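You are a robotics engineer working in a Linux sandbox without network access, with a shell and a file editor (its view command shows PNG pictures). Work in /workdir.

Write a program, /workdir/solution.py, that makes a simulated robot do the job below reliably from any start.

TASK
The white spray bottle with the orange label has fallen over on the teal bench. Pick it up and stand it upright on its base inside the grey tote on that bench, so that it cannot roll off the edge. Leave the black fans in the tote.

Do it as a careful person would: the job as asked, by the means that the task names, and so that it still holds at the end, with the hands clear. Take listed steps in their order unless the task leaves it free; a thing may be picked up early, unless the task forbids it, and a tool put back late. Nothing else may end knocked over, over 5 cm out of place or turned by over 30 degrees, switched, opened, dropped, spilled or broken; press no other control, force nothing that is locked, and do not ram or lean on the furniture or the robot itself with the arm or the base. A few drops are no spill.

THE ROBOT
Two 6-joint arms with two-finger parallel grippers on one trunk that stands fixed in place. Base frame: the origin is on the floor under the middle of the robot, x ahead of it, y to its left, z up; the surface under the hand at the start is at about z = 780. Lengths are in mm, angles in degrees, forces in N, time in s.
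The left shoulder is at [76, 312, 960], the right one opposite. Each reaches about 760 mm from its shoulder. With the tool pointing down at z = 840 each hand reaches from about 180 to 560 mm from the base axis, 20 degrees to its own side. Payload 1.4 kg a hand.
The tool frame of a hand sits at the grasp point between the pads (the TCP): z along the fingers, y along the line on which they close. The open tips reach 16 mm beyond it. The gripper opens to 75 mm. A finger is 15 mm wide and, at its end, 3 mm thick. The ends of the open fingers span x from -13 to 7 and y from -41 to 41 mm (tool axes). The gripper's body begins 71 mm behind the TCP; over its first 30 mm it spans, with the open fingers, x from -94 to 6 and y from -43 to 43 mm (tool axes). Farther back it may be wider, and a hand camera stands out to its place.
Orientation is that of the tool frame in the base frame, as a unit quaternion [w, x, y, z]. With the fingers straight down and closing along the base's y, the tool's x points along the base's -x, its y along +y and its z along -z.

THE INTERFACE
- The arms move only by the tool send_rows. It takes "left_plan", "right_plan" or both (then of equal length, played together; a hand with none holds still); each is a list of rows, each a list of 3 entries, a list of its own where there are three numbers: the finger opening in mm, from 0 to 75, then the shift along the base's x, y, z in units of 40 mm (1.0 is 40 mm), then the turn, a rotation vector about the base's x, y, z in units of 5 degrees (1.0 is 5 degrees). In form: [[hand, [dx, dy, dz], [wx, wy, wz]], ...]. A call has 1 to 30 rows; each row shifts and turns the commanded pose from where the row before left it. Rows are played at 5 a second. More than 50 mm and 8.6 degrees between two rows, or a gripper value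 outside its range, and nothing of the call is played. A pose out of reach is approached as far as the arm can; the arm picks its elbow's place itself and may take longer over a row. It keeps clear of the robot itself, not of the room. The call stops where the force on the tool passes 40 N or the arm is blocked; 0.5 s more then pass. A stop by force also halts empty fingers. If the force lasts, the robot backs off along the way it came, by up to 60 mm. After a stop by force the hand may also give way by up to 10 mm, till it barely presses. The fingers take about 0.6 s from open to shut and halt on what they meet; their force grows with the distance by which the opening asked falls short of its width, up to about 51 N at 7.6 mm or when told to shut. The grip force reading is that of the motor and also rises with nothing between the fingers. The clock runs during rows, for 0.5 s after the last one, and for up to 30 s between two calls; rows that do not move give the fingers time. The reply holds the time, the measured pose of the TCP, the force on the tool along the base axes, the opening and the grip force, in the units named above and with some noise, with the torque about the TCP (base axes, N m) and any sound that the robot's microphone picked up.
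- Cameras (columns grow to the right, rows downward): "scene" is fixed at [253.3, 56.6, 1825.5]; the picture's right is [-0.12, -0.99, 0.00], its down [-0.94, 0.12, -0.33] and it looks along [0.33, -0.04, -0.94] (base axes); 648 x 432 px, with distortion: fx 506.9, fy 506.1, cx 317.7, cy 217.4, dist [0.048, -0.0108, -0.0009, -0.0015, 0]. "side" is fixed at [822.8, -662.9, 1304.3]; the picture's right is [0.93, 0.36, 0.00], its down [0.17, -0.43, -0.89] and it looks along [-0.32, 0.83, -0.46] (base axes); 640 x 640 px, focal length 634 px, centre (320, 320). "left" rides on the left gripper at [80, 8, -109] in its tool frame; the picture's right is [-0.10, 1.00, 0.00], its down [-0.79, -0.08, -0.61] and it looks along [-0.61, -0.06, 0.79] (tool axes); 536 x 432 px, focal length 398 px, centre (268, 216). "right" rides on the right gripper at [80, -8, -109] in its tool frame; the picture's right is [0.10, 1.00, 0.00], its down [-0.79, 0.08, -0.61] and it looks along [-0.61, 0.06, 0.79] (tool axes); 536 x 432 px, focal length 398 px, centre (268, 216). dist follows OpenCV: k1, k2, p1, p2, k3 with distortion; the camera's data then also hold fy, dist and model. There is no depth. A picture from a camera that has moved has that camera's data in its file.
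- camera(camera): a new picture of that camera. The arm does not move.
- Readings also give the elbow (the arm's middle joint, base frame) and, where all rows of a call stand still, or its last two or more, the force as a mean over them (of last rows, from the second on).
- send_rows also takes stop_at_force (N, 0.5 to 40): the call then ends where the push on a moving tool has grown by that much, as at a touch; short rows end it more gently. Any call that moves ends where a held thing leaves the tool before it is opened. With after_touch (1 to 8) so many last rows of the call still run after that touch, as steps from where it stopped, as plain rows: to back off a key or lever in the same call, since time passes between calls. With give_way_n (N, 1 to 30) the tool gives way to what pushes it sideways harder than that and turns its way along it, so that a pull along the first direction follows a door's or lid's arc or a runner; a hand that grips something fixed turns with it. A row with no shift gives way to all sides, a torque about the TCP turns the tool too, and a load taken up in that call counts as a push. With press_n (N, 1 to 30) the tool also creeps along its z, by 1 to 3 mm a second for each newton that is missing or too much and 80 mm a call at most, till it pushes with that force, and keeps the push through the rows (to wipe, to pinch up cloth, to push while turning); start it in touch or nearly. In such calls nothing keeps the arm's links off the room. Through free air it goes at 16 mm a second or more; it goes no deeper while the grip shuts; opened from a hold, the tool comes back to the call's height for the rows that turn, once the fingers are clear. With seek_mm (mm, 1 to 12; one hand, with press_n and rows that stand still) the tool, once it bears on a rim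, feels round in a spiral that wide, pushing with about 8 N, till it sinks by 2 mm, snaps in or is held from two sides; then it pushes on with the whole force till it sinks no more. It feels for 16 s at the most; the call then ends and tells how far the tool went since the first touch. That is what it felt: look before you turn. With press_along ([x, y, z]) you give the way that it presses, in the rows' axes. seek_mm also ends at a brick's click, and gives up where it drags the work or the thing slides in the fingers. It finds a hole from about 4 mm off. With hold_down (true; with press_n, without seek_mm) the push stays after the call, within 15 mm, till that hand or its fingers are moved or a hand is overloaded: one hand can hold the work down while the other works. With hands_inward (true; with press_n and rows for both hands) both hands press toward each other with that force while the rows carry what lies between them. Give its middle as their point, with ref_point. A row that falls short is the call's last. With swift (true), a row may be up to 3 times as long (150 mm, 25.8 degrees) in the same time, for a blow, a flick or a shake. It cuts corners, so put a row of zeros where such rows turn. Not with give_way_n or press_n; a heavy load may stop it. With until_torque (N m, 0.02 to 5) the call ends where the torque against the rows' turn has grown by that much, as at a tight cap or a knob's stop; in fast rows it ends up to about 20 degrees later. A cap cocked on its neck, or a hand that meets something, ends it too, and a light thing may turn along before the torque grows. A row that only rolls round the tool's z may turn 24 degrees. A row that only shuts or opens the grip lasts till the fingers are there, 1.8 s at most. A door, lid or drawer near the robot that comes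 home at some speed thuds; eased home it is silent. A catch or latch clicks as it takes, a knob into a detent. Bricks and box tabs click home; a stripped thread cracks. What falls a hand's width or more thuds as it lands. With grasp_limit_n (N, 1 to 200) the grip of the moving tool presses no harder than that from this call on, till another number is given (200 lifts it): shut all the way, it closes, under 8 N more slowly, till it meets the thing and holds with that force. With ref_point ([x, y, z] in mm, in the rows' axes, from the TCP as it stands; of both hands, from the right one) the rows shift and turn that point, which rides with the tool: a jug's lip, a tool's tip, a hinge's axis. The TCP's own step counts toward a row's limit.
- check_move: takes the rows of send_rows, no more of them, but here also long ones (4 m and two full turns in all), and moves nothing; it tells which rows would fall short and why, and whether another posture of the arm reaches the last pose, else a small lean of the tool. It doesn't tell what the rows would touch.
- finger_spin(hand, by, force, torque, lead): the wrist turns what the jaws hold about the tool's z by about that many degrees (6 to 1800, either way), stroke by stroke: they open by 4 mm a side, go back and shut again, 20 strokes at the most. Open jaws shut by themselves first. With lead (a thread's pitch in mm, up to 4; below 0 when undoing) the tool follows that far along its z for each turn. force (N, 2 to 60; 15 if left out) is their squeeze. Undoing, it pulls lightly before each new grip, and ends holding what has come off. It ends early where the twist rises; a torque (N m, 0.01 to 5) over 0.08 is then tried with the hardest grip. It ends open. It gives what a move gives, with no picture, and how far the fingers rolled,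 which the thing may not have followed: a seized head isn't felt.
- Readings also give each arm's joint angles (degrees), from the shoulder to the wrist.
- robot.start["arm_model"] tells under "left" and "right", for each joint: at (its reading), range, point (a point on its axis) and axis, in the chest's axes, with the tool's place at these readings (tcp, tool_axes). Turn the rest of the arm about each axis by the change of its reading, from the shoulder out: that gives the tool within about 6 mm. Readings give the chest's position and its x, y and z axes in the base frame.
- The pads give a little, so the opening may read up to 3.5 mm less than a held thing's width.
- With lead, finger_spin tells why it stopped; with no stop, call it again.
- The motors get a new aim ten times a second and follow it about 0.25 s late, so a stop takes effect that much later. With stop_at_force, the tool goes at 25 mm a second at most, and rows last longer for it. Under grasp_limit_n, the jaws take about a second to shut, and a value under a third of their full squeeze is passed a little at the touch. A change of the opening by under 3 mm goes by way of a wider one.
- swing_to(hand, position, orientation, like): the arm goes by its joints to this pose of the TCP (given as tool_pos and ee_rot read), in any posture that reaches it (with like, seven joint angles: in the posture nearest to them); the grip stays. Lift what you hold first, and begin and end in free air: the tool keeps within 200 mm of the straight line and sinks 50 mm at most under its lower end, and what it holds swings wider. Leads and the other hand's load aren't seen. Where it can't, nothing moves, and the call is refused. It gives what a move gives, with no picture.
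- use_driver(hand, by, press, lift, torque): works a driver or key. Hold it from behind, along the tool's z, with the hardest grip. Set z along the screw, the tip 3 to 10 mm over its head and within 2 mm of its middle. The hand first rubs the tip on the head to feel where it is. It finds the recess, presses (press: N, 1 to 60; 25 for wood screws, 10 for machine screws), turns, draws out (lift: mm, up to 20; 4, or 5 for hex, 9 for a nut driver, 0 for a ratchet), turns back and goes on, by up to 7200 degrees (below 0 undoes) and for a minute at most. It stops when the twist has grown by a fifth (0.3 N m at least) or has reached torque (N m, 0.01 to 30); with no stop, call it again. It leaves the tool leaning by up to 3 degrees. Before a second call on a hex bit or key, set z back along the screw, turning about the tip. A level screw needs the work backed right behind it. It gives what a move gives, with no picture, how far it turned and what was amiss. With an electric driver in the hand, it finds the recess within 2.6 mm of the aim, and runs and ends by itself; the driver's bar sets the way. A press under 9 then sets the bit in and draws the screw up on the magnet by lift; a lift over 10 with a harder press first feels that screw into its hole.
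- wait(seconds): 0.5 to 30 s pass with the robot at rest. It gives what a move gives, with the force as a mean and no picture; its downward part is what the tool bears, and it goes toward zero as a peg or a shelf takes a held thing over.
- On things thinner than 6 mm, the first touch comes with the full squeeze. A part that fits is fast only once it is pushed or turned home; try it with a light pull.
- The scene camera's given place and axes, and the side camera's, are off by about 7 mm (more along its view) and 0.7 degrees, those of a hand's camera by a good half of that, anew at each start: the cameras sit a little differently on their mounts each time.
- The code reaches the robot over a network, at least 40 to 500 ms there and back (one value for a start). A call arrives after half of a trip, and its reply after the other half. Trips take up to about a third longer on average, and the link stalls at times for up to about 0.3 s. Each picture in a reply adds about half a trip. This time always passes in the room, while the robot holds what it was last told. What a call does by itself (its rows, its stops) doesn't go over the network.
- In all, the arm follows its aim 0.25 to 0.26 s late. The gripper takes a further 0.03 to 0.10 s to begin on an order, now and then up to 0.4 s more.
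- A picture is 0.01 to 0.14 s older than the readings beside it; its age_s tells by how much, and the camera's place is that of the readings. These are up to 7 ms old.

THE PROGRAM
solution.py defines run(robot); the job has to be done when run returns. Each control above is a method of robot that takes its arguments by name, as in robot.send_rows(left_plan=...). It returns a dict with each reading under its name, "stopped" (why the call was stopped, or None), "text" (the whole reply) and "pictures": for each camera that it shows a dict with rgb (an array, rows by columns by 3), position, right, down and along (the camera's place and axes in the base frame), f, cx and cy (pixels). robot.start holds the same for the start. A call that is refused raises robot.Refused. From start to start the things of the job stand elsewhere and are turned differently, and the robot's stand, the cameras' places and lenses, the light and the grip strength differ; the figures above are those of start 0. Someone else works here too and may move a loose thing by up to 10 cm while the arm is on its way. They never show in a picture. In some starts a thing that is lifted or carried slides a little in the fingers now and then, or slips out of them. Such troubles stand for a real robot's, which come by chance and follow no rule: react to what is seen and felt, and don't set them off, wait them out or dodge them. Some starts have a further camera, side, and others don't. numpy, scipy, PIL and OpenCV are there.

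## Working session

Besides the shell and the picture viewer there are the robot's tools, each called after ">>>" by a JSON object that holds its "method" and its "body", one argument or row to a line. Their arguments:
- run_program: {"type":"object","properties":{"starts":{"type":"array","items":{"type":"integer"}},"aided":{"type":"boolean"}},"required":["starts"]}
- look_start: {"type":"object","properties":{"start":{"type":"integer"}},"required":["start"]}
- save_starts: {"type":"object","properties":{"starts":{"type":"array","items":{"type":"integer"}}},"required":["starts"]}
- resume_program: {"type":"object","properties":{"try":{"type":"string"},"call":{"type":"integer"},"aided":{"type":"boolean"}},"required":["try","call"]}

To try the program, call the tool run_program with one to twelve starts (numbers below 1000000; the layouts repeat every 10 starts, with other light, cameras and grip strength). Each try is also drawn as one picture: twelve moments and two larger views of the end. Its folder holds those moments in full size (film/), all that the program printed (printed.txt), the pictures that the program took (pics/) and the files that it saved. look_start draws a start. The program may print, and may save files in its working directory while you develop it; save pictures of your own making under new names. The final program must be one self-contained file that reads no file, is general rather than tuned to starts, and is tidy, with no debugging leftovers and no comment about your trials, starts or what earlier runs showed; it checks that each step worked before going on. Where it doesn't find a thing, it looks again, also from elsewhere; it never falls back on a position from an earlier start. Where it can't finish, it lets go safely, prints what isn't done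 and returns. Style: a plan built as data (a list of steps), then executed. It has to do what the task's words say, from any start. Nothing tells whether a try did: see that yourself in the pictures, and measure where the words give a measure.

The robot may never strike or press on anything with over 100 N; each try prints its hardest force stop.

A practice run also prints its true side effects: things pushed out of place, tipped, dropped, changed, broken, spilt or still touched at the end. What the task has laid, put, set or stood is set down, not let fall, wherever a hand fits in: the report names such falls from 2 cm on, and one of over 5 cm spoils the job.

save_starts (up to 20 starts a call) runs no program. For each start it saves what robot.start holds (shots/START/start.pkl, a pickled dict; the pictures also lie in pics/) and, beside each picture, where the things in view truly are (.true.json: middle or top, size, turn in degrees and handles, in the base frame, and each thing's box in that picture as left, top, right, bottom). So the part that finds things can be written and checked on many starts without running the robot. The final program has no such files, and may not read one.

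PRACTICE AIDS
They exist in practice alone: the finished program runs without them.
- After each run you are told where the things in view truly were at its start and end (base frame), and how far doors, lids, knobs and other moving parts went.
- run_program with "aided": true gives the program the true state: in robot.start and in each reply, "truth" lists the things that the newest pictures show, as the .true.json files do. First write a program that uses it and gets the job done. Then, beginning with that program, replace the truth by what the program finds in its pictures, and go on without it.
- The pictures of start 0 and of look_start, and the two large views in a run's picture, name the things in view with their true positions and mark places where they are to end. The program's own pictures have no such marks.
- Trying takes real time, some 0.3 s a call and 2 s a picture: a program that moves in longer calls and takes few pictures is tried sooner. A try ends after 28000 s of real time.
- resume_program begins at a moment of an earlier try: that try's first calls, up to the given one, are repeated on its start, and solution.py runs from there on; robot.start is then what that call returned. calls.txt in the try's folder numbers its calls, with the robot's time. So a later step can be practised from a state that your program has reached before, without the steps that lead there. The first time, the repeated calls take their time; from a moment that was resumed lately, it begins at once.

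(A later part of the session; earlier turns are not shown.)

View /workdir/runs/033_start87/film.png

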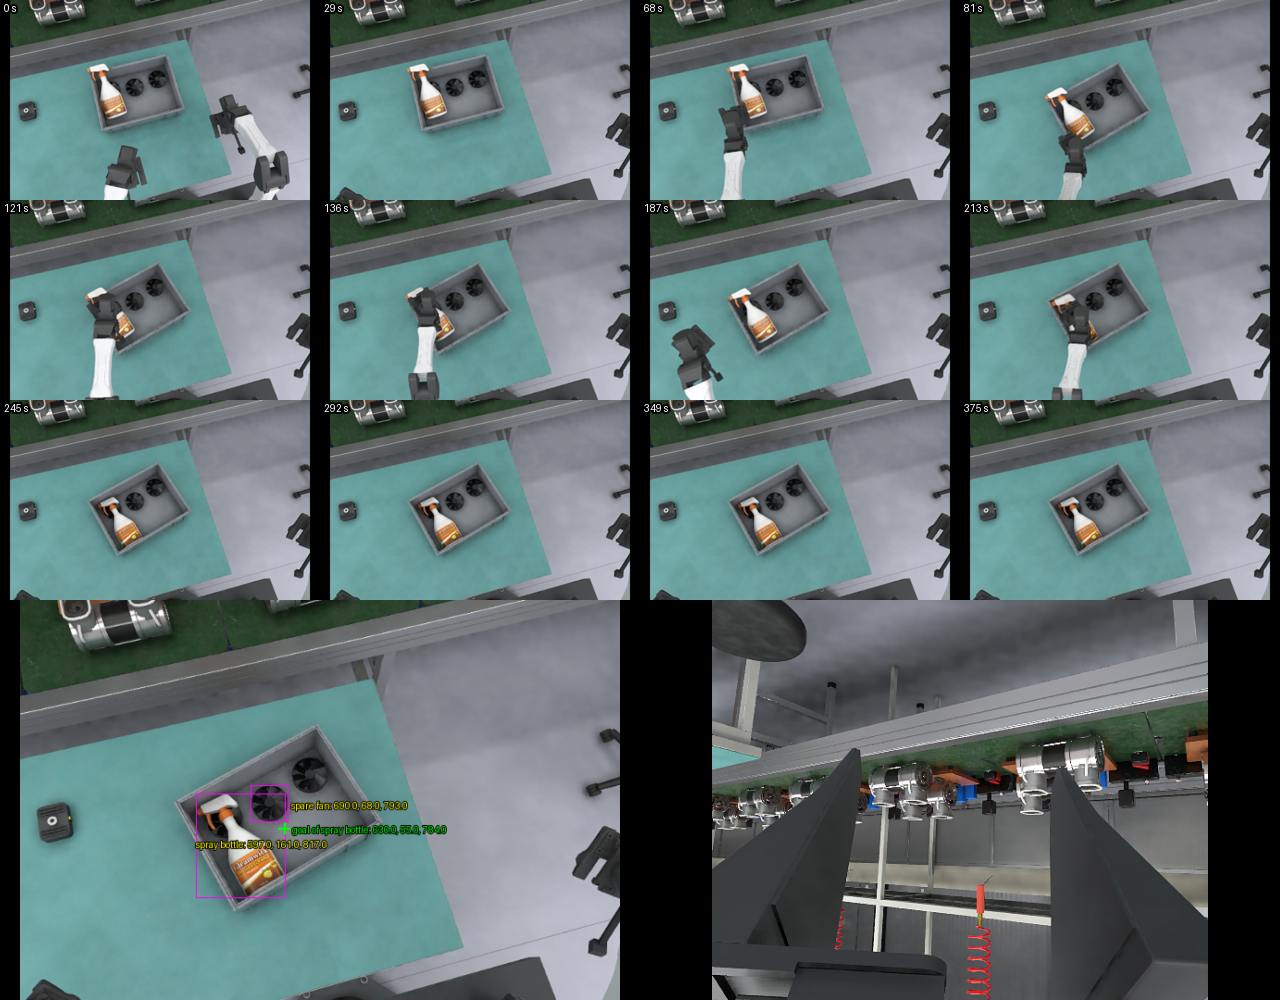

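```bash
cd /workdir; cat src/50_planning.py; cat src/20_things.py
```

```text
# ------------------------------------------------------------------ planning

STANDOFF = 110.0  # how far from the grasp the hand's straight approach begins
JUST_OFF = 25.0  # how high the bottle is lifted at first
ANGLES = np.arange(40, 321, 2.5)
MOST_SAG = 9.2  # how far a joint may yield to the bottle's weight
WALL_OPENING = 58.0
SWING = 480.0  # how far from a pulled wall the point lies about which the tote turns
OVERTRAVEL = 18.0  # how much farther the soft arm is sent than the tote is to be pushed
DRAW_COST = 0.5  # for drawing the tote nearer and pushing it back afterwards
TUCKED = (-10.0, 80.0, 70.0, 90.0, 0.0)  # all joints but the first, with the hand high and near


@dataclass(eq=False)
class Pinch:
    """A place for the pads. They close along the y of `seat`, a pose in the
    bottle's frame, and the hand can be set at any angle about that line:
    90 or 270 is square to the bottle, 180 from over its head."""
    seat: np.ndarray
    width: float
    opening: float
    pad: tuple  # where the seat lies in the tool frame
    cost: float

    def grasp(self, angle, back=0.0):
        """The tool's pose in the bottle's frame, at the grasp or some way back from it."""
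        way = turn(Y, np.clip(angle, 90, 270))
        return self.seat @ way @ shift(z=-back) @ inv(way) @ turn(Y, angle) @ inv(shift(*self.pad))

    def lookout(self, angle):
        """The tool's pose for the first look, from which its camera sees the seat."""
        short = np.clip(angle, 90, 270) - angle
        return self.grasp(angle + 0.45 * short) @ shift(z=-STANDOFF - 1.5 * np.abs(short))

    @cached_property
    def leeway(self):
        """For each of ANGLES, the room that the bottle leaves to the hand."""
        def gap(solids, spacing, backs, slips=(0,)):
            points = cloud(solids, spacing)
            return np.min([BOTTLE.distance(shift(z=slip), apply(self.grasp(ANGLES, back), points)).min(-1)
                           for back in backs for slip in slips], 0)

        body = gap(PALM[:1] + camera_solids(1) + camera_solids(-1), 12, (0, 40))
        fingers = gap(finger_solids(self.opening), 9, (0, 20, 45))
        pads = gap(finger_solids(self.width + 5), 6, (0,), (0, 4) if self.seat[2, 3] > 240 else (0,))
        return np.where((pads > 0) & (fingers > 0), np.minimum(body, fingers + 8), -np.inf)


def all_pinches():
    """The pads go on the head's flat sides, else round the neck; they would slide off the taper under it."""
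    head = [Pinch(shift(-2, 0, z) @ turn(Z, azimuth), 24, OPEN, (-5, 0, 4), cost)
            for z, cost in ((253, 0.0), (249, 0.15)) for azimuth in (0, 180)]
    neck = [Pinch(shift(*NECK) @ turn(Z, azimuth), 29, 50, (0, 0, 2), 0.6) for azimuth in range(0, 360, 15)]
    return head + neck


@dataclass
class Way:
    """A way to move the bottle: its poses, and the hand's angle on it at each."""
    cost: float = np.inf
    chain: Chain = None
    pinch: Pinch = None
    bottles: np.ndarray = None
    angles: np.ndarray = None


def risk(gap):
    """The cost of passing something this closely; the models are a little oversize."""
    return np.where(gap > -4, np.exp(-np.maximum(gap, -4) / 10), np.inf)


def reach_leeway(slack):
    return np.where(slack > 0, slack + 4, -np.inf)


def arm_leeway(chain, tools, gap, room):
    """For tool poses, the lesser of the arm's slack and its distance from the room."""
    q, slack = chain.solve(tools)
    leeway, reached = reach_leeway(slack), slack > 0
    leeway[reached] = np.minimum(leeway[reached], room.headroom(chain.points(q[reached], gap)).min(-1))
    return leeway


def borne(height):
    """The weight that the arm is to bear when the bottle's base is this far off the bench."""
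    return WEIGHT * np.interp(height, [0, JUST_OFF], [0.6, 1])


def load_leeway(chain, bottles, grasp):
    """For poses of the hanging bottle, the lesser of the arm's slack and the strain it has to spare."""
    q, slack = chain.solve(bottles @ grasp)
    leeway, reached = reach_leeway(slack - 8), slack > 8
    sag = np.abs(chain.sag(q[reached], apply(inv(grasp), BALANCE))).max(-1)
    leeway[reached] = np.minimum(leeway[reached], 20 * (MOST_SAG - sag * borne(bottles[reached, 2, 3] - BENCH)))
    return leeway


def approach_leeway(chain, pinch, angles, bottle, room):
    """The same for the straight way of the open hand to or from a grasp."""
    grasps = [pinch.grasp(angles, back) for back in np.linspace(0, STANDOFF, 5)[:-1]] + [pinch.lookout(angles)]
    return arm_leeway(chain, bottle @ np.array(grasps), pinch.opening, room).min(0)


def stays_clear(bottles, room):
    """Whether the bottle's way keeps off the room, apart from where it began."""
    gaps = room.gap_to(bottles)
    return gaps.min() > min(gaps[0], 10) - 3


def tote_spots(room):
    """Upright poses on the tote's floor, and the cost of each."""
    x, y, yaw = box(*(np.arange(-r, r + 1, 8) for r in TOTE_INNER - 38), range(0, 360, 15)).T
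    spots = room.tote @ shift(x, y, TOTE_FLOOR) @ turn(Z, yaw)
    gaps = room.distance(apply(spots, ring(12, 52.5, 29, SQUARENESS, 16))).min(-1)
    return spots[gaps > 8], (3 * risk(gaps) + (x ** 2 + y ** 2) / 250 ** 2)[gaps > 8]


def is_bare(view, points):
    """For each group of points on the bench, whether a picture shows nothing unknown there."""
    return sample((1 - view.teal) * view.unblocked(), view.project(points)).mean(-1) < 0.1


def bench_spots(room, view):
    """Upright poses in front of the robot where a picture shows the bench to be bare."""
    x, y, yaw = box((400, 480), (-140, 0, 140), (-25, 0, 25)).T
    spots = shift(x, y, BENCH) @ turn(Z, yaw)
    round_it = np.vstack([ring(0, radius, radius) for radius in (25, 50, 75)])
    return spots[is_bare(view, apply(spots, round_it)) & (room.gap_to(spots) > 30)]


def at_level(bottle, z):
    return shift(z=z - bottle[2, 3]) @ bottle


def hovering(chain, spots, level, lean):
    """The bottle over some spots, its head leaning toward the shoulder to spare the arm's reach."""
    heading = bearing(spots[:, :3, 3] - chain.foot)
    leaning = turn(Z, heading) @ turn(Y, -lean) @ turn(Z, bearing(spots[:, :3, 0]) - heading)
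    return shift(spots[:, 0, 3], spots[:, 1, 3], level) @ leaning


def carry_stations(chain, bottle, over, spot):
    """Sets of poses for the bottle: at the start, just off the bench, lifted, over the spot and
    on it. It may be twisted first, as a hand that points sideways strains the wrist less."""
    def aside(pose):
        return bearing(pose[:3, 0]) - bearing(pose[:3, 3] - chain.foot)

    for twist in (0, wrap(aside(spot) - aside(bottle))):
        twisted = bottle @ turn(Z, twist)
        levels = max(bottle[2, 3], BENCH + JUST_OFF), over[2, 3]
        yield np.array([bottle, *(at_level(twisted, level) for level in levels), over, spot])


def plan_carry(chain, pinch, angle, grasp, bottle, spots, costs, room):
    """The best way to one of some spots with a given grasp, the tool's pose in the bottle's frame."""
    best = Way()
    spin = np.abs(wrap(bearing(spots[:, :3, 0]) - bearing(bottle[:3, 0])))
    costs = costs + spin / 600 + norm(spots[:, :3, 3] - bottle[:3, 3]) / 3000
    reach = load_leeway(chain, spots, grasp)
    spots, costs, reach = spots[reach > 0], costs[reach > 0], reach[reach > 0]
    crossing = (room.in_tote(spots[:, :3, 3]) > 0) != (room.in_tote(bottle[:3, 3]) > 0)
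    for level, lean, extra in ((TOTE_FLOOR + 45, 0, np.where(crossing, np.inf, 0)), (RIM + 40, 0, 0.02),
                               (RIM + 43, 6, 0.06), (RIM + 45, 10, 0.15), (RIM + 40, 14, 0.45)):
        overs, fixed = hovering(chain, spots, level, lean), costs + extra
        hopes = fixed + risk(np.minimum(reach, load_leeway(chain, overs, grasp)))
        for i in np.argsort(hopes)[:60:5]:
            if hopes[i] >= best.cost:
                break
            leaving = approach_leeway(chain, pinch, angle, spots[i], room)
            for stations in carry_stations(chain, bottle, overs[i], spots[i]):
                bottles = np.concatenate([between(*leg, 5) for leg in itertools.pairwise(stations)])
                cost = fixed[i] + risk(min(arm_leeway(chain, bottles @ grasp, pinch.width, room).min(),
                                           load_leeway(chain, bottles, grasp).min(), leaving))
                if cost < best.cost and stays_clear(np.concatenate([bottle[None], bottles]), room):
                    best = Way(cost, chain, pinch, stations, np.full(len(stations), angle))
    return best


def plan_transfer(chains, pinches, bottle, spots, costs, room):
    """The best way to take the standing bottle to one of some spots."""
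    options = [(pinch.cost + risk(leeway) + abs(angle - 110) / 400, pinch, angle)
               for pinch in pinches for angle, leeway in zip(ANGLES[::4], pinch.leeway[::4])]
    best, least = Way(), costs.min(initial=np.inf)
    for (cost, pinch, angle), chain in itertools.product(sorted(options, key=lambda o: o[0]), chains):
        if cost + least >= best.cost:
            break
        cost += risk(approach_leeway(chain, pinch, angle, bottle, room))
        if cost + least < best.cost:
            way = plan_carry(chain, pinch, angle, pinch.grasp(angle), bottle, spots, costs + cost, room)
            best = way if way.cost < best.cost else best
    return best


def raising(bottle, room, drag, spin, count=16):
    """The bottle's poses as it is tipped up about the edge of its base, drawn a
    little toward its head at first and swung round the vertical."""
    rim = apply(bottle, ring(0, 50, 27, SQUARENESS))
    edge = rim[rim[:, 2] < rim[:, 2].min() + 2].mean(0)
    ahead = bottle[:2, 2] / max(norm(bottle[:2, 2]), 1e-6)
    parts = np.linspace(0, 1, count)
    bottles = np.array([shift(*ahead * drag * min(1, 2.5 * part))
                        @ turned(turned(bottle, righting(bottle) * part, edge), UP * spin * part, edge)
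                        for part in parts])
    rise = room.floor_under(bottles[-1, :3, 3]) - BOTTLE.lowest(bottles)
    return shift(z=rise - rise[0] * (1 - parts)) @ bottles


def cheapest_columns(costs):
    """The cheapest way down a table's rows that drifts slowly across its columns."""
    jumps = np.abs(np.subtract.outer(*[np.arange(costs.shape[1])] * 2))
    toll = np.where(jumps <= 7, 0.0005 * jumps ** 2, np.inf)
    total, origins = costs[0], []
    for row in costs[1:]:
        origins.append((total + toll).argmin(1))
        total = (total + toll).min(1) + row
    columns = [total.argmin()]
    for origin in reversed(origins):
        columns.insert(0, origin[columns[0]])
    return total.min(), np.array(columns)


def plan_swivel(chain, pinch, bottles, room, limit):
    """The hand's best angle on the bottle at each of its poses, if that can cost under a limit."""
    def table(leeway):
        costs = (risk(leeway) + risk(pinch.leeway)) / 8
        costs[0] += risk(pinch.leeway)
        return costs

    tools = bottles[:, None] @ pinch.grasp(ANGLES)
    leeway = reach_leeway(chain.solve(tools)[1])
    if cheapest_columns(table(leeway))[0] >= limit:
        return np.inf, None
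    usable = np.isfinite(table(leeway))
    leeway[usable] = arm_leeway(chain, tools[usable], pinch.width, room)
    costs = table(leeway)
    for end in (0, -1):
        costs[end, usable[end]] += risk(approach_leeway(chain, pinch, ANGLES[usable[end]], bottles[end], room))
    cost, columns = cheapest_columns(costs)
    return cost, ANGLES[columns]


def plan_raise(chains, pinches, bottle, room):
    """The best way to stand a lying or leaning bottle up about where it is."""
    level = [pinch for pinch in pinches if abs((bottle @ pinch.seat)[2, 1]) < 0.27]
    options = []
    for drag, spin in itertools.product((0, 35, 70, 105), range(-120, 121, 30)):
        bottles = raising(bottle, room, drag, spin)
        if stays_clear(bottles, room):
            cost = drag / 400 + abs(spin) / 100 + 2 * risk(room.gap_to(bottles[-1]) / 1.5)
            options += [(cost + pinch.cost + abs((bottle @ pinch.seat)[2, 1]), pinch, bottles) for pinch in level]
    best = Way()
    for (cost, pinch, bottles), chain in itertools.product(sorted(options, key=lambda o: o[0]), chains):
        if cost >= best.cost:
            break
        rest, angles = plan_swivel(chain, pinch, bottles, room, best.cost - cost)
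        if cost + rest < best.cost:
            best = Way(cost + rest, chain, pinch, bottles, angles)
    return best


@dataclass
class Shove:
    """A way to slide the tote. The hand gets its bearings from the bottle in it."""
    cost: float = np.inf
    chain: Chain = None
    bottle: np.ndarray = None
    lookout: np.ndarray = None  # the tool's pose for looking at the bottle
    holds: np.ndarray = None  # its poses on the way to the wall, in the tote's frame
    moves: np.ndarray = None  # the tote's poses, in that frame as well
    pinched: bool = False


def plan_shove(chains, hold, away, moves, bottle, room):
    """The best way to slide the tote from a given hold on its wall, which is left along `away`."""
    def leeway(chain, tools):
        points = chain.points(chain.solve(tools)[0], WALL_OPENING)
        return np.minimum(arm_leeway(chain, tools, WALL_OPENING, room), BOTTLE.distance(bottle, points).min(-1))

    holds, neck = shift(*np.outer(away, (1, 0.6, 0.3, 0))) @ hold, apply(bottle, NECK)
    pitch, back = box((20, 30, 40), (140, 180, 220, 260), [0]).T[:2]
    shoves = []
    for chain in chains:
        lookouts = shift(*neck) @ turn(Z, bearing(neck - chain.foot)) @ turn(Y, 90 + pitch) @ shift(z=-back)
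        costs = risk(leeway(chain, lookouts) / 2) + (back - 140) / 600
        slack = chain.solve(room.tote @ moves @ hold)[1]
        cost = costs.min() + risk(min(*leeway(chain, room.tote @ holds[:-1]), *reach_leeway(slack)))
        shoves.append(Shove(cost, chain, bottle, lookouts[costs.argmin()], holds, moves))
    return min(shoves, key=lambda shove: shove.cost)


def plan_draw(chains, pinches, bottle, room, view):
    """The best way to bring a bottle that lies in the tote within reach: one side
    wall is pinched and pulled, so that the tote swings about its other end."""
    best = Shove()
    front = box([-TOTE_OUTER[0] - 20], np.linspace(-1, 1, 20) * TOTE_OUTER[1], [BENCH])
    for side in (1, -1):
        hold = shift(-58, side * (TOTE_OUTER[1] - 8), RIM - 17) @ turn(Y, 120)
        pivot = hold[:3, 3] - [0, side * SWING, 0]
        moves = shift(*pivot) @ turn(Z, side * np.linspace(0, 16, 8)) @ shift(*-pivot)
        shove = plan_shove(chains, hold, (-20, 0, 80), moves, bottle, room)
        cost = shove.cost + DRAW_COST
        if cost < best.cost and is_bare(view, apply(room.tote @ moves, front)).all():
            move = room.tote @ moves[-1] @ inv(room.tote)
            cost += plan_raise(chains, pinches, move @ bottle, room.moved(move)).cost
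            best = replace(shove, cost=cost, pinched=True) if cost < best.cost else best
    return best


def plan_push(chains, bottle, room, home):
    """The best way to push the tote back by its near wall, at the end that is
    farther from its old place; None if neither end has far to go."""
    back = inv(room.tote) @ home
    holds = shift(-TOTE_OUTER[0] - 16, [-150, 150], RIM - 24) @ turn(Y, 104)
    to_go = (back @ holds - holds)[:, 0, 3]
    if to_go.max() < 28:
        return None
    moves = np.array([np.eye(4), *between(np.eye(4), shift(OVERTRAVEL) @ back, 7)])
    return plan_shove(chains, holds[to_go.argmax()], (-70, 0, 25), moves, bottle, room)


def plan_travel(chain, start, goal, gap, distance):
    """The roomiest of a few ways between two postures, as joint angles."""
    def vias(q):
        higher, slack = chain.solve(shift(z=120) @ chain.tool(q))
        tucked = np.array([q[0], *TUCKED])
        return [[], [tucked]] + ([[higher], [higher, tucked]] if slack > 5 else [])

    def cost(way):
        legs = [np.linspace(a, b, int(np.abs(b - a).max() / 3) + 2) for a, b in itertools.pairwise(way)]
        gaps = distance(chain.points(np.concatenate(legs), gap)).min(-1)
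        return np.sum(np.exp(-gaps / 20) + 0.004 + 100 * (gaps < min(gaps[0], gaps[-1], 20) - 3))

    return min((np.array([start, *first, *last[::-1], goal])
                for first, last in itertools.product(vias(start), vias(goal))), key=cost)


# ---------------------------------------------------------------- the bottle
# Its frame: origin in the middle of the base, z up through the neck, the
# nozzle toward -x, the front label toward -y.

WHITE, ORANGE = 1, 2
WEIGHT = 8.0
BALANCE = np.array([0.0, 0.0, 85.0])
NECK = np.array([0.0, 0.0, 198.0])
MIDDLE = np.array([0.0, 0.0, 135.0])
SECTIONS = [  # z, half width along x, half width along y
    (0, 47, 25), (5, 52, 28.4), (12, 52.5, 29), (98, 52, 29), (110, 49.7, 27.5),
    (120, 45.3, 25.3), (135, 37.5, 21), (150, 29.5, 19.7), (165, 21.5, 20),
    (180, 14, 14.4), (186, 14, 14), (209, 13.6, 13.5)]
SQUARENESS = 2.7


def bottle_solids():
    """The bottle as convex pieces with their colours, the belly first."""
    rings = [ring(z, a, b, np.interp(z, [120, 180], [SQUARENESS, 2])) for z, a, b in SECTIONS]
    body = [np.vstack(rings[i:j + 1]) for i, j in ((0, 5), (5, 6), (6, 8), (8, 9), (9, 11))]
    head = [slab(outline, 11.8, 1.5) for outline in (
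        [(-44.5, 249), (-43.5, 270), (22, 267), (31, 259.5), (14, 237), (-10.5, 238)],
        [(10.5, 237.5), (21, 267), (31, 259.5), (39, 229.5), (33.5, 225.5)])]
    collar = [drum(16.1, 208.5, 226), drum(10.7, 226, 238)]
    nozzle = [slab([(-58.5, 252), (-58.5, 266.5), (-44.5, 266.5), (-44.5, 252)], 7.5, 1)]
    trigger = [slab(outline, 6.6, 1) for outline in (
        [(-40.5, 246.5), (-32, 244.5), (-40, 222), (-47, 221)],
        [(-39.5, 222), (-47, 222), (-43.5, 201.5), (-39, 201)])]
    return ([(piece, WHITE) for piece in body + head]
            + [(piece, ORANGE) for piece in collar + nozzle + trigger])


def label_strips():
    """The orange parts of both labels as flat strips, with their normals."""
    strips = []
    for side, x0, x1, z0, z1 in ((-1, -47.5, 47.5, 13, 98), (1, -44.5, 44.5, 79, 86),
                                 (1, -44.5, -41, 17, 79), (1, 41, 44.5, 17, 79)):
        xs = np.linspace(x0, x1, int((x1 - x0) / 15) + 2)
        ys = side * 29 * (1 - np.abs(xs / 52) ** SQUARENESS) ** (1 / SQUARENESS)
        for a, b in itertools.pairwise(zip(xs, ys)):
            normal = side * np.array([a[1] - b[1], b[0] - a[0], 0])
            strips.append((np.array([(*end, z) for end in (a, b) for z in (z0, z1)]), normal))
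    return strips


class BottleModel:
    """The bottle's shape, for drawing it and for keeping clear of it."""

    CELL, CORNER = 2.0, np.array([-110.0, -80.0, -50.0])

    def __init__(self):
        solids, strips = bottle_solids(), label_strips()
        self.solids = [piece for piece, _ in solids]
        pieces = self.solids + [piece for piece, _ in strips]
        self.corners = np.vstack(pieces)
        self.starts = np.cumsum([0] + [len(piece) for piece in pieces])
        self.colour = np.array([0] + [c for _, c in solids] + [ORANGE] * len(strips), np.uint8)
        self.centres = np.array([piece.mean(0) for piece in pieces])
        self.normals = np.array([normal for _, normal in strips])
        self.points = np.vstack([ring(*section, SQUARENESS, 12) for section in
                                 SECTIONS[::2] + [(40, 52, 29), (70, 52, 29), (98, 52, 29)]]
                                + [cloud(self.solids[5:], 25)[::4]])
        self.field = self._distance_field()

    def _distance_field(self):
        grid = np.indices((110, 80, 185)).transpose(1, 2, 3, 0) * self.CELL + self.CORNER
        free = np.ones(grid.shape[:3], bool)
        for solid in self.solids:
            low, high = ((f(solid, 0) - self.CORNER) // self.CELL for f in (np.min, np.max))
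            part = tuple(slice(int(a), int(b) + 2) for a, b in zip(low, high))
            planes = faces(solid)
            free[part] &= (grid[part] @ planes[:, :3].T + planes[:, 3]).max(-1) > 0.5
        outside, inside = (ndimage.distance_transform_edt(m, self.CELL) for m in (free, ~free))
        return (outside - inside).astype(np.float32)

    def distance(self, bottle, points):
        """How far points are from the bottle at this pose; below 0 inside it."""
        cells = (apply(inv(bottle), points) - self.CORNER) / self.CELL
        nearest = np.clip(np.round(cells), 0, np.array(self.field.shape) - 1).astype(int)
        return self.field[tuple(np.moveaxis(nearest, -1, 0))] + self.CELL * np.maximum(
            norm(cells - nearest) - 1, 0) * 0.5

    def lowest(self, bottle):
        return apply(bottle, self.corners)[..., 2].min(-1)

    def back_to_front(self, eye):
        """The pieces that an eye (in the bottle's frame) may see, in painting order."""
        count = len(self.solids)
        depth = norm(self.centres - eye)
        depth[count:] = depth[0] - 0.01
        facing = ((eye - self.centres[count:]) * self.normals).sum(1) > 0
        shown = np.concatenate([np.ones(count, bool), facing])
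        return [i for i in np.argsort(-depth) if shown[i]]


BOTTLE = BottleModel()

# ------------------------------------------------------------ bench and tote
# The tote's frame: origin under its middle at z = 0, y along its length.

BENCH, TOTE_FLOOR, RIM = 780.0, 784.0, 900.0
TOTE_OUTER, TOTE_INNER = np.array([150.0, 200.0]), np.array([134.0, 184.0])
RIM_WIDTH = 12.0
FAN_RADIUS, FAN_TOP = 47.0, 802.0
STAND = box((-60, 178), (-425, 425), (830, 895))


def beyond(a, b):
    """Signed distance from a shape, given those along two directions square to each other."""
    return np.sqrt(np.maximum(a, 0) ** 2 + np.maximum(b, 0) ** 2) + np.minimum(np.maximum(a, b), 0)


def outside_box(points, half):
    """Signed distance from a box or rectangle round the origin."""
    overs = [np.abs(points[..., i]) - extent for i, extent in enumerate(half)]
    return reduce(beyond, overs)


@dataclass
class Room:
    """What stands on the bench besides the bottle."""
    tote: np.ndarray
    fans: np.ndarray

    def moved(self, move):
        """The room after a move of the tote, which takes the fans along."""
        return Room(move @ self.tote, self.fans @ move[:2, :2].T + move[:2, 3])

    def in_tote(self, points):
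        """How far inside the tote's walls points are, seen from above."""
        return -outside_box(apply(inv(self.tote), points)[..., :2], TOTE_INNER)

    def floor_under(self, point):
        return TOTE_FLOOR if self.in_tote(point) > 0 else BENCH

    def distance(self, points):
        """How far points are from the tote's walls, the fans and the robot's stand."""
        flat = apply(inv(self.tote), points)[..., :2]
        wall = np.maximum(outside_box(flat, TOTE_OUTER), -outside_box(flat, TOTE_INNER))
        gap = beyond(wall, points[..., 2] - RIM)
        for fan in self.fans:
            across = norm(points[..., :2] - fan) - FAN_RADIUS
            gap = np.minimum(gap, beyond(across, points[..., 2] - FAN_TOP))
        return np.minimum(gap, outside_box(points - STAND.mean(0), np.ptp(STAND, axis=0) / 2))

    def headroom(self, points):
        """The same, with the bench counted in."""
        return np.minimum(self.distance(points), points[..., 2] - BENCH)

    def gap_to(self, bottles):
        """How far the bottle is from all that, at each of some poses."""
        return self.distance(apply(bottles, BOTTLE.points)).min(-1)

    def walls(self):
        (x0, y0), (x1, y1) = TOTE_OUTER - RIM_WIDTH, TOTE_OUTER
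        spans = [((s * x0, s * x1), (-y1, y1)) for s in (-1, 1)]
        spans += [((-x1, x1), (s * y0, s * y1)) for s in (-1, 1)]
        return [apply(self.tote, box(xs, ys, (BENCH, RIM))) for xs, ys in spans]
```

```bash
cd /workdir; cat dev/hook.py; cat dev/lib.py; cat dev/t7.py; cat dev/calls.py; cat src/30_chain.py
```

```text
# ======== DEV HOOK ========
import pickle,time as _time
np.set_printoptions(suppress=True,linewidth=220,precision=1)
import builtins
_LINES=[]
def print(*a):
    line=' '.join(map(str,a));_LINES.append(line)
    if line.startswith(('Setback','Done','Not','While')): builtins.print(line[:200])
CALLS=[];LOG=[];MOVES=[];TRUTH_STEPS=True
def _truthT(T):
    b=[t for t in T if t['name']=='spray bottle'];t=[t for t in T if 'trigger' in t['name']]
    if not b: return None
    c=np.array(b[0]['centre'])
    if not t: return c
    t=t[0];y=-np.array(t['axis']);y/=norm(y)
    v=np.array(t['pivot'])-c;v-=y*(v@y);v/=norm(v)
    a=np.arctan2(32,113);z=v*np.cos(a)+np.cross(y,v)*np.sin(a)
    B=np.eye(4);B[:3,:3]=np.column_stack([np.cross(y,z),y,z]);B[:3,3]=c-135*z+3.5*B[:3,0];return B
def _d(B): return 'None' if B is None else f"{B[:3,3].round()} up {(B[:3,2]*57.3).round()} yaw {bearing(B[:3,0]):.0f}"
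class _Spy:
    def __init__(s,r): s._r=r;s.start=r.start;s.Refused=r.Refused;s.truth=None
    def __getattr__(s,k): return getattr(s._r,k)
    def send_rows(s,**k):
        r=s._r.send_rows(**k);CALLS.append((k,{a:b for a,b in r.items() if a not in('pictures','truth')},getattr(s,'qc',None)));return r
    def camera(s,camera):
        r=s._r.camera(camera=camera);s.truth=r.get('truth');return r
def _cmp(j,B):
    T=_truthT(j.robot.truth or [])
    if T is None or B is None: return ''
    if T.ndim==1: return f" | mid err {(apply(B,[-3.5,0,135])-T).round()}"
    return f" | err head {(apply(B,[0,0,248])-apply(T,[0,0,248])).round()} base {(B-T)[:3,3].round()} rot {rotvec(B@inv(T))} true tilt {tilt(T):.1f}"
_view=Job.view
def view(j,camera):
    v=_view(j,camera)
    LOG.append(dict(camera=camera,picture=v.lens,eye=v.eye.copy(),axes=v.axes.copy(),blockers=list(v.blockers),guess=j.bottle,truth=j.robot.truth,step=j._step if hasattr(j,'_step') else '',
        seat=j.seat if j.arm else None,tool=j.arm.tool if j.arm else None,gap=j.arm.gap if j.arm else None,room=None if j.room is None else (j.room.tote,j.room.fans)))
    return v
Job.view=view
_refind=refind_bottle
def refind_bottle(v,g,anchor,span,loose):
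    B,a=_refind(v,g,anchor,span,loose);LOG[-1].update(fit=B,share=a,span=span,loose=loose)
    H=inv(B)@JOB.arm.tool
    print(f"     sight a={a:.2f} moved {(apply(B,anchor)-apply(g,anchor))} {rotvec(B@inv(g))} tcp_b {H[:3,3]} z_b {(H[:3,2]*57.3)}{_cmp(JOB,B)}");return B,a
Job_init=Job.__init__
def init(j,r):
    global JOB;JOB=j;Job_init(j,r)
    if len(j.fixed)<2: builtins.print('NO SIDE CAMERA')
Job.__init__=init
def _wrap(name):
    f=getattr(Job,name)
    def g(j,*a,**k):
        t=_time.time()
        if name in STEPS: j._step=name
        out=f(j,*a,**k)
        if name=='look_for_both': print(f"   look {out} {j.overview} tote {None if j.room is None else (j.room.tote[:2,3].round(),round(float(bearing(j.room.tote[:3,0])),1),j.room.fans.round().tolist())} bottle {_d(j.bottle)}{_cmp(j,j.bottle)} {_time.time()-t:.0f}s")
        elif name=='observe':
            LOG[-1].update(fit=j.bottle)
            print(f"     observe {_d(j.bottle)} skew {j.arm.skew[3:]} offs {[o.round().tolist() for o in j.offsets.values()]} fans {len(j.room.fans)} tote {j.room.tote[:2,3].round()}{_cmp(j,j.bottle)}")
        elif name=='plan' and not out: pass
        elif name=='plan' and j.shove: print(f"   shove {j.shove.cost:.2f} pinched {j.shove.pinched} hold {j.shove.holds[-1][:3,3]} move {j.shove.moves[-1][:2,3]} {bearing(j.shove.moves[-1][:3,0]):.1f} {_time.time()-t:.0f}s")
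        elif name in('plan','choose_spot'):
            w=j.way;print(f"   way {w.cost:.2f} {w.chain.hand} seat {w.pinch.seat[:3,3]} az {bearing(w.pinch.seat[:3,0]):.0f} ang {w.angles[0]}->{w.angles[-1]} end {_d(w.bottles[-1])} top {w.bottles[:,2,3].max():.0f} lean {tilt(w.bottles[-2:][0]):.0f} {_time.time()-t:.0f}s")
        elif name=='close_in': print(f"     skew {j.arm.skew[3:]} offs {[o.round().tolist() for o in j.offsets.values()]} miss {(j.arm.tool-j.grasp_poses(0)[0])[:3,3]}")
        return out
    setattr(Job,name,g)
STEPS=['survey','go_to','locate','check_unmoved','close_in','pinch','lift','carry_over','lower','tip_up','steady','release','withdraw','go_to_wall','meet_wall','slide_tote','leave_wall']
for _n in ['look_for_both','observe','plan','choose_spot']+STEPS:
    if hasattr(Job,_n): _wrap(_n)
_follow=Arm.follow
def follow(a,path,pace,weights=0.0):
    try: _follow(a,path,pace,weights)
    finally:
        G=a.chain.tool(path[-1]);w=np.broadcast_to(weights,len(path))[-1]
        print(f"     move {a.hand[0]} t={a.readings['t']} n={len(path)} w={w:.1f} at {a.tool[:3,3].round()} err {(a.tool-G)[:3,3]} {rotvec(a.tool@inv(G))} dq {a.q-path[-1]} gap {a.gap}"+(f" model {a.yielded[1:5]} q {a.q.round()} lag {(path[-1]-a.skew-a.qc)[1:5]}" if w else ''))
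Arm.follow=follow
_send0=Arm.send
def send(a,shifts,turns,**k):
    if not hasattr(a,'cmd'): a.cmd=a.read_pose
    for s,t in zip(shifts,turns): a.cmd=shift(*s)@turned(a.cmd,t,a.cmd[:3,3])
    a.robot.qc=a.qc=a.chain.solve(a.cmd)[0]
    try: _send0(a,shifts,turns,**k)
    finally:
        if a.readings['stopped']: a.cmd=a.read_pose
Arm.send=send
Arm.lag=lambda a:(a.q-a.skew-a.chain.solve(a.cmd)[0])[:5]
def _wlag(a):
    q=a.q-a.skew;T=a.chain.tool(q);N=a.chain.tool(q+0.01*np.eye(6))
    J=np.hstack([(N[:,:3,3]-T[:3,3])/np.radians(0.01)/1000,rotvec(N@inv(T))/0.01])
    return (GIVE*(J@np.r_[a.readings[a.hand+'_wrist_force'],a.readings[a.hand+'_ft_torque']]))[:5]
Arm.wlag=_wlag
_fingers=Arm.fingers
def fingers(a,*p,**k):
    try: _fingers(a,*p,**k)
    finally: print(f"     fingers {p} gap {a.gap} force {a.readings[a.hand+'_grasp_force']} at {a.tool[:3,3].round()}")
Arm.fingers=fingers
_run=run
def run(robot):
    try: _run(_Spy(robot))
    finally:
        pickle.dump(LOG,open('log.pkl','wb'));pickle.dump(CALLS,open('calls.pkl','wb'));open('dev.txt','w').write('\n'.join(_LINES)+'\n')
import sys,glob,time,os
sys.path.insert(0,'/workdir/dev')
from util import *
for f in sorted(glob.glob('/workdir/src/[1-8]*.py')): exec(compile(open(f).read(),f,'exec'))
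def qof(st,h): return np.delete(st['arm_model'][h]['at'],2)
def blockers(st): return [s for h in SIDES for s in Chain(h,st).solids(qof(st,h),75)]
def TRUE(s):
    if s%10==7: return np.load('/workdir/dev/T7.npy')
    return truthT(things(s%10)+things(10+s%10))
def TOTE(s): return np.array([t for t in things(s%10) if 'top' in t][0]['top'])
def overlay(V,T,size=380):
    im=V.rgb.astype('u1');P,n,kind,_=outline(V,T);p=V.project(P);al=V.project(apply(T,BOTTLE.corners))
    lo=np.maximum(al.min(0)-8,0);hi=np.minimum(al.max(0)+8,im.shape[1::-1]);k=size/max(hi-lo);c=(lo+hi)/2
    A=np.array([[k,0,size/2-k*c[0]],[0,k,size/2-k*c[1]]]);im=cv2.warpAffine(im,A,(size,size),flags=cv2.INTER_CUBIC)
    for q,kk in zip(p@A[:,:2].T+A[:,2],kind): cv2.circle(im,(int(round(q[0])),int(round(q[1]))),1,(255,0,0) if kk==WHITE else (0,0,255),-1)
    return im
ALL=sorted([int(os.path.basename(d)) for d in glob.glob('/workdir/shots/*')],key=lambda s:(s%10,s))
from lib import *
np.set_printoptions(suppress=True,linewidth=200,precision=2)
def ROOM(s):
    t=shift(*TOTE(s)[:2]);return Room(t,t[:2,3]+np.array([(70,-124),(56,1),(72,122)]))
def desc(w,room):
    if w.chain is None: return 'NONE'
    tools=w.bottles@w.pinch.grasp(w.angles);q,sl=w.chain.solve(tools)
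    return f"cost {w.cost:.2f} {w.chain.hand} seat {w.pinch.seat[:3,3]} az {bearing(w.pinch.seat[:3,0]):.0f} ang {w.angles[0]}->{w.angles[-1]} pitch {180-tilt(tools[0]):.0f}->{180-tilt(tools[-1]):.0f} end {w.bottles[-1][:3,3].round()} yaw {bearing(w.bottles[-1][:3,0]):.0f} top {w.bottles[:,2,3].max():.0f} gap {room.gap_to(w.bottles[-1]):.0f} slack {sl.min():.0f} lee {arm_leeway(w.chain,tools,w.pinch.width,room).min():.0f} load {load_leeway(w.chain,w.bottles,w.pinch.grasp(w.angles[0])).round() if len(w.bottles)<8 else 0} lean {tilt(w.bottles[-2]):.0f} q5 {q[:,4].round() if len(q)<8 else q[[0,-1],4].round()}"
P=all_pinches()
if __name__=='__main__':
  for s in range(8):
    st=start(s);chains=[Chain(h,st) for h in SIDES];room=ROOM(s);B=TRUE(s);t=time.time()
    if tilt(B)>10:
        w=plan_raise(chains,P,B,room);print(s,'raise',desc(w,room),round(time.time()-t,1));t=time.time()
        if w.chain is None: continue
        print('   ',w.angles)
        B=w.bottles[-1]
    w=plan_transfer(chains,P,B,*tote_spots(room),room);print(s,'carry',desc(w,room),round(time.time()-t,1))
from lib import *
import pickle
np.set_printoptions(suppress=True,linewidth=220,precision=1)
def show(run,t0=0,t1=1e9):
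    C=pickle.load(open(f'/workdir/runs/{run}/calls.pkl','rb'))
    for k,r,qc in C:
        h='left' if 'left_plan' in k else 'right'
        if t0<=r['t']<=t1:
            rows=k[h+'_plan'];S=np.array([x[1] for x in rows])*40;W=np.array([x[2] for x in rows])*5
            print(r['t'],h,len(rows),'sum',S.sum(0),W.sum(0),'last5',S[-5:].sum(0),W[-5:].sum(0),'lag',np.delete(r[h+'_joint angles'],2)-qc,'F',r[h+'_wrist_force'],r['stopped'])
    return C
if __name__=='__main__': show(sys.argv[1],*map(float,sys.argv[2:]))
# ------------------------------------------------------------ the arm's model

SIDES = {"left": 1, "right": -1}
SHOULDER_OFFSET, UPPER_ARM, FOREARM, FOREARM_BEND, WRIST = 20.0, 264.0, 252.3, 13.76, 74.0
TOOL_OFFSET = np.array([44.0, 0.0, 166.4])
GIVE = np.array([0.75, 0.75, 0.75, 5.5, 5.5, 5.5])  # how each joint yields, degrees per N m
FRICTION = np.array([0.22, 0.65, 0.55, 0.65, 0.3, 0.18])  # how far each joint trails its aim
OPEN = 75.0


def finger_solids(gap):
    blade = [(5, 16, 3), (-9, 16, 3), (5, -20, 11), (-58, -38, 8), (5, -71, 30), (-58, -71, 28)]
    heel = [(-58, -38, 8), (-100, -54, 20), (-100, -71, 20), (-58, -71, 28)]
    return [np.array([(x, side * (gap / 2 + y), z) for x, z, thick in part for y in (0, thick)])
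            for side in (-1, 1) for part in (blade, heel)]


def camera_solids(side):
    lens = 8 * side
    return [box((-14, 80), (lens - 5, lens + 5), (-123, -113)),
            apply(shift(87, lens, -118) @ turn(Y, -38), box(*[(-11, 11)] * 3))]


PALM = [box((-94, 6), (-50, 50), (-101, -71)), apply(shift(-TOOL_OFFSET[0]), drum(32, -200, -101, 8))]
LINKS = [[box((-38, 38), (-38, 38), (40, UPPER_ARM + 35))],
         [box((-70, 30), (-38, 38), (-20, FOREARM + 10))],
         [box((-87, -32), (-33, 33), (-50, 33)), box((-38, 38), (-52, 52), (-110, -42))]]


class Chain:
    """Kinematics and shape of one arm; q holds its six joint angles."""

    def __init__(self, hand, start):
        model = start["arm_model"][hand]
        self.hand, self.side = hand, SIDES[hand]
        self.low, self.high = np.delete(model["range"], 2, axis=0).T
        self.low[2] = FOREARM_BEND
        self.foot = np.add(start["chest position"], [*model["point"][0][:2], model["point"][1][2]])
        self.link_points = [cloud(solids, 45) for solids in LINKS[1:]]
        self.clouds = {}

    def frames(self, q):
        """The frames of upper arm, forearm, wrist and tool."""
        q = np.moveaxis(np.asarray(q, float), -1, 0)
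        upper = shift(*self.foot) @ turn(Z, -self.side * q[0]) @ shift(SHOULDER_OFFSET) @ turn(Y, q[1])
        fore = upper @ shift(z=UPPER_ARM) @ turn(Y, q[2] - FOREARM_BEND)
        wrist = fore @ shift(z=FOREARM) @ turn(Y, q[3] + FOREARM_BEND) @ shift(z=WRIST)
        hand = wrist @ turn(X, self.side * (90 - q[4])) @ turn(Z, -self.side * q[5])
        return upper, fore, wrist, hand @ shift(*TOOL_OFFSET)

    def tool(self, q):
        return self.frames(q)[3]

    def solve(self, T, least_bend=0.0):
        """Joint angles for tool poses, and the slack left to the nearest joint
        limit (degrees) or to the arm's full stretch (mm): below 0 is out of reach."""
        centre = apply(T, -TOOL_OFFSET) - self.foot
        swing = bearing(centre)
        R = (turn(Z, -swing) @ T)[..., :3, :3]
        pitch = np.arctan2(R[..., 0, 2], R[..., 2, 2])
        lean = np.degrees(np.arcsin(np.clip(R[..., 1, 2], -1, 1)))
        out = norm(centre[..., :2]) - SHOULDER_OFFSET - WRIST * np.sin(pitch)
        up = centre[..., 2] - WRIST * np.cos(pitch)
        span = np.hypot(out, up)
        bend = np.arccos(np.clip((span ** 2 - UPPER_ARM ** 2 - FOREARM ** 2) / (2 * UPPER_ARM * FOREARM),
                                 -1, np.cos(np.radians(least_bend))))
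        shoulder = np.degrees(np.arctan2(out, up) - np.arctan2(
            FOREARM * np.sin(bend), UPPER_ARM + FOREARM * np.cos(bend)))
        elbow = np.degrees(bend) + FOREARM_BEND
        across = R[..., 0, :] * np.cos(pitch)[..., None] - R[..., 2, :] * np.sin(pitch)[..., None]
        q = np.stack([-self.side * swing, shoulder, elbow,
                      wrap(np.degrees(pitch) - shoulder - elbow),
                      90 + self.side * lean, self.side * bearing(across)], -1)
        slack = np.minimum(q - self.low, self.high - q).min(-1)
        return q, np.minimum(slack, UPPER_ARM + FOREARM - span)

    def sag(self, q, place):
        """How far the joints yield to each newton of weight at a place in the tool frame."""
        upper, fore, wrist, tool = self.frames(q)
        load = apply(tool, place)
        joints = [(upper, Y, 0), (upper, Y, 1), (fore, Y, 1), (wrist @ shift(z=-WRIST), Y, 1),
                  (wrist, X, -self.side), (tool @ shift(*-TOOL_OFFSET), Z, -self.side)]
        torques = [sense * np.cross(load - frame[..., :3, 3], frame[..., :3, axis])[..., 2]
                   for frame, axis, sense in joints]
        return GIVE * np.stack(torques, -1) / 1000

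    def solids(self, q, gap):
        """The whole arm as convex solids in the base frame."""
        groups = LINKS + [PALM + finger_solids(gap) + camera_solids(self.side)]
        return [apply(frame, solid) for frame, group in zip(self.frames(q), groups) for solid in group]

    def points(self, q, gap):
        """Points all over forearm, wrist and hand, in the base frame."""
        if gap not in self.clouds:
            self.clouds[gap] = np.vstack([cloud(PALM, 26), cloud(camera_solids(self.side), 12),
                                          cloud(finger_solids(gap), 18)])
        groups = self.link_points + [self.clouds[gap]]
        return np.concatenate([apply(*pair) for pair in zip(self.frames(q)[1:], groups)], -2)
```

```bash
cd /workdir; cat runs/033_start96/dev.txt | cut -c1-200 | sed -n '/pinch it firmly/,$p' | head -50
```

```text
Step: pinch it firmly
     fingers (0, 200.0) gap 24.0 force 51.9 at [ 501.  196. 1027.]
     sight a=0.85 moved [-0.8  2.6  0. ] [-0.1 -0.4 -0.4] tcp_b [ -3.8  -2.6 249.1] z_b [57.3  0.4 -0.1] | err head [-17.  -7.  -2.] base [-15.  -4.  -2.] rot [ 0.7 -0.4 -1.4] true tilt 0.6
Step: lift it
     move l t=149.5 n=9 w=8.0 at [ 503.  193. 1050.] err [-2.2  1.4 -2. ] [0.8 1.1 0.6] dq [ 0.1 -0.  -0.1  1.3  0.7 -0.3] gap 24.0 model [2.5 2.1 5.7 0.2] q [ 34.  13. 120. -43. 161.  -1.] lag [ 1.6 
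     sight a=0.83 moved [-0.8  0.1 -0.1] [ 0.1 -1.   0.5] tcp_b [ -3.3  -3.1 249.2] z_b [57.3 -0.1 -1. ] | err head [-19. -12.  -1.] base [-16. -15.  -1.] rot [-0.5 -0.6 -0.6] true tilt 1.9
     move l t=155.4 n=8 w=8.0 at [ 508.  191. 1191.] err [ 2.6 -0.4 -2.9] [ 0.4  0.4 -0.2] dq [-0.2  0.5  0.  -0.3 -0.4 -0.4] gap 24.0 model [ 2.5  2.3  5.8 -0.1] q [ 33.   6.  94.  -9. 159.   0.] lag
     sight a=0.84 moved [-0.   0.2  0.2] [-0.1 -0.4 -0.1] tcp_b [ -3.5  -3.3 249. ] z_b [57.3  0.  -1.3] | err head [-18.  -9.  -1.] base [-13.  -9.  -1.] rot [-0.  -1.2 -0.5] true tilt 1.2
     observe [504. 204. 939.] up [ 1. -1. 57.] yaw 36 skew [ 3.7 -2.4  3.1] offs [[-30.0, -10.0, -10.0], [-20.0, -10.0, -13.0]] fans 3 tote [764. 144.] | err head [-21.  -8.  -4.] base [-19.  -5.  -4.
Step: choose its spot
   way 0.61 left seat [ -2.   0. 253.] az 0 ang 90.0->90.0 end [708. 174. 784.] up [ 0.  0. 57.] yaw 30 top 943 lean 6 1s
Step: carry it over the spot
     move l t=162.3 n=8 w=8.0 at [ 567.  187. 1194.] err [-4.5  1.3  4.6] [ 0.  -0.1  0.3] dq [ 0.2 -0.8  0.2  0.3  0.5 -0.2] gap 24.0 model [2.9 2.4 6.7 0.1] q [ 29.  17.  82. -10. 153.  -1.] lag [ 2
     move l t=165.0 n=1 w=8.0 at [ 574.  186. 1189.] err [ 2.   0.2 -0.7] [-0.1 -0.1 -0. ] dq [-0.2  0.3 -0.2 -0.2 -0.2  0. ] gap 24.0 model [2.9 2.4 6.7 0.1] q [ 29.  18.  81. -11. 153.  -1.] lag [1.
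     sight a=0.83 moved [ 0.5 -0.1  0.1] [0.  0.1 0. ] tcp_b [ -3.8  -2.9 248.9] z_b [57.3  0.  -1.2] | err head [-19.  -8.  -4.] base [-18.  -7.  -4.] rot [ 0.1 -0.3 -0.2] true tilt 1.6
     observe [582. 192. 938.] up [-1. -0. 57.] yaw 34 skew [ 4.4 -2.5  3.5] offs [[-30.0, -11.0, -15.0], [-21.0, -13.0, -15.0]] fans 3 tote [761. 144.] | err head [-19.  -8.  -6.] base [-20.  -8.  -6.
Step: lower it
     move l t=174.0 n=12 w=8.0 at [ 698.  169. 1030.] err [ -5.    0.1 -34.8] [ 2.6  6.5 -0.3] dq [ 0.1  1.   1.3  5.  -0.2  0.3] gap 23.6 model [ 1.   1.3  5.  -0.2] q [ 23.  50.  60. -11. 143.   1.]
Setback: the move was stopped in row 24 (left hand): the arm was blocked; the commanded pose is now the measured one
     move l t=181.1 n=83 w=0.0 at [ 673.  174. 1141.] err [172.1 -22.7 114.2] [ 4.8  4.2 40.4] dq [  8.7  44.4 -92.8  53.7  49.1  -1.4] gap 23.3
While backing off: the move was stopped in row 28 (left hand): the arm was blocked; the commanded pose is now the measured one
     move l t=190.9 n=2 w=0.0 at [ 677.  170. 1025.] err [ 3.7 -3.9 -5. ] [-1.2 -0.3 -0.5] dq [ 0.   1.  -0.9  0.5 -0.6  1.7] gap 24.0
     fingers (75.0,) gap 75.0 force 0.1 at [ 672.  174. 1017.]
     move l t=196.5 n=8 w=0.0 at [ 580.  114. 1049.] err [ 0.5 -1.9 -0.8] [ 0.6  0.7 -0.5] dq [ 0.1  0.2 -0.5  0.7 -0.4 -0.4] gap 75.0
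     move l t=205.9 n=2 w=0.0 at [ 307.  474. 1149.] err [-2.9 -0.3  1. ] [0.  0.4 0.1] dq [-0.1 -0.  -0.4  0.8  0.1 -0.2] gap 75.0
   look True scene tote (array([793., 161.]), -0.2, [[854.0, 151.0], [863.0, 31.0], [866.0, 280.0]]) bottle [709. 200. 784.] up [ 0.  0. 57.] yaw 33 | mid err [17.  3.  0.] 19s
Done: the bottle stands upright in the tote.
```

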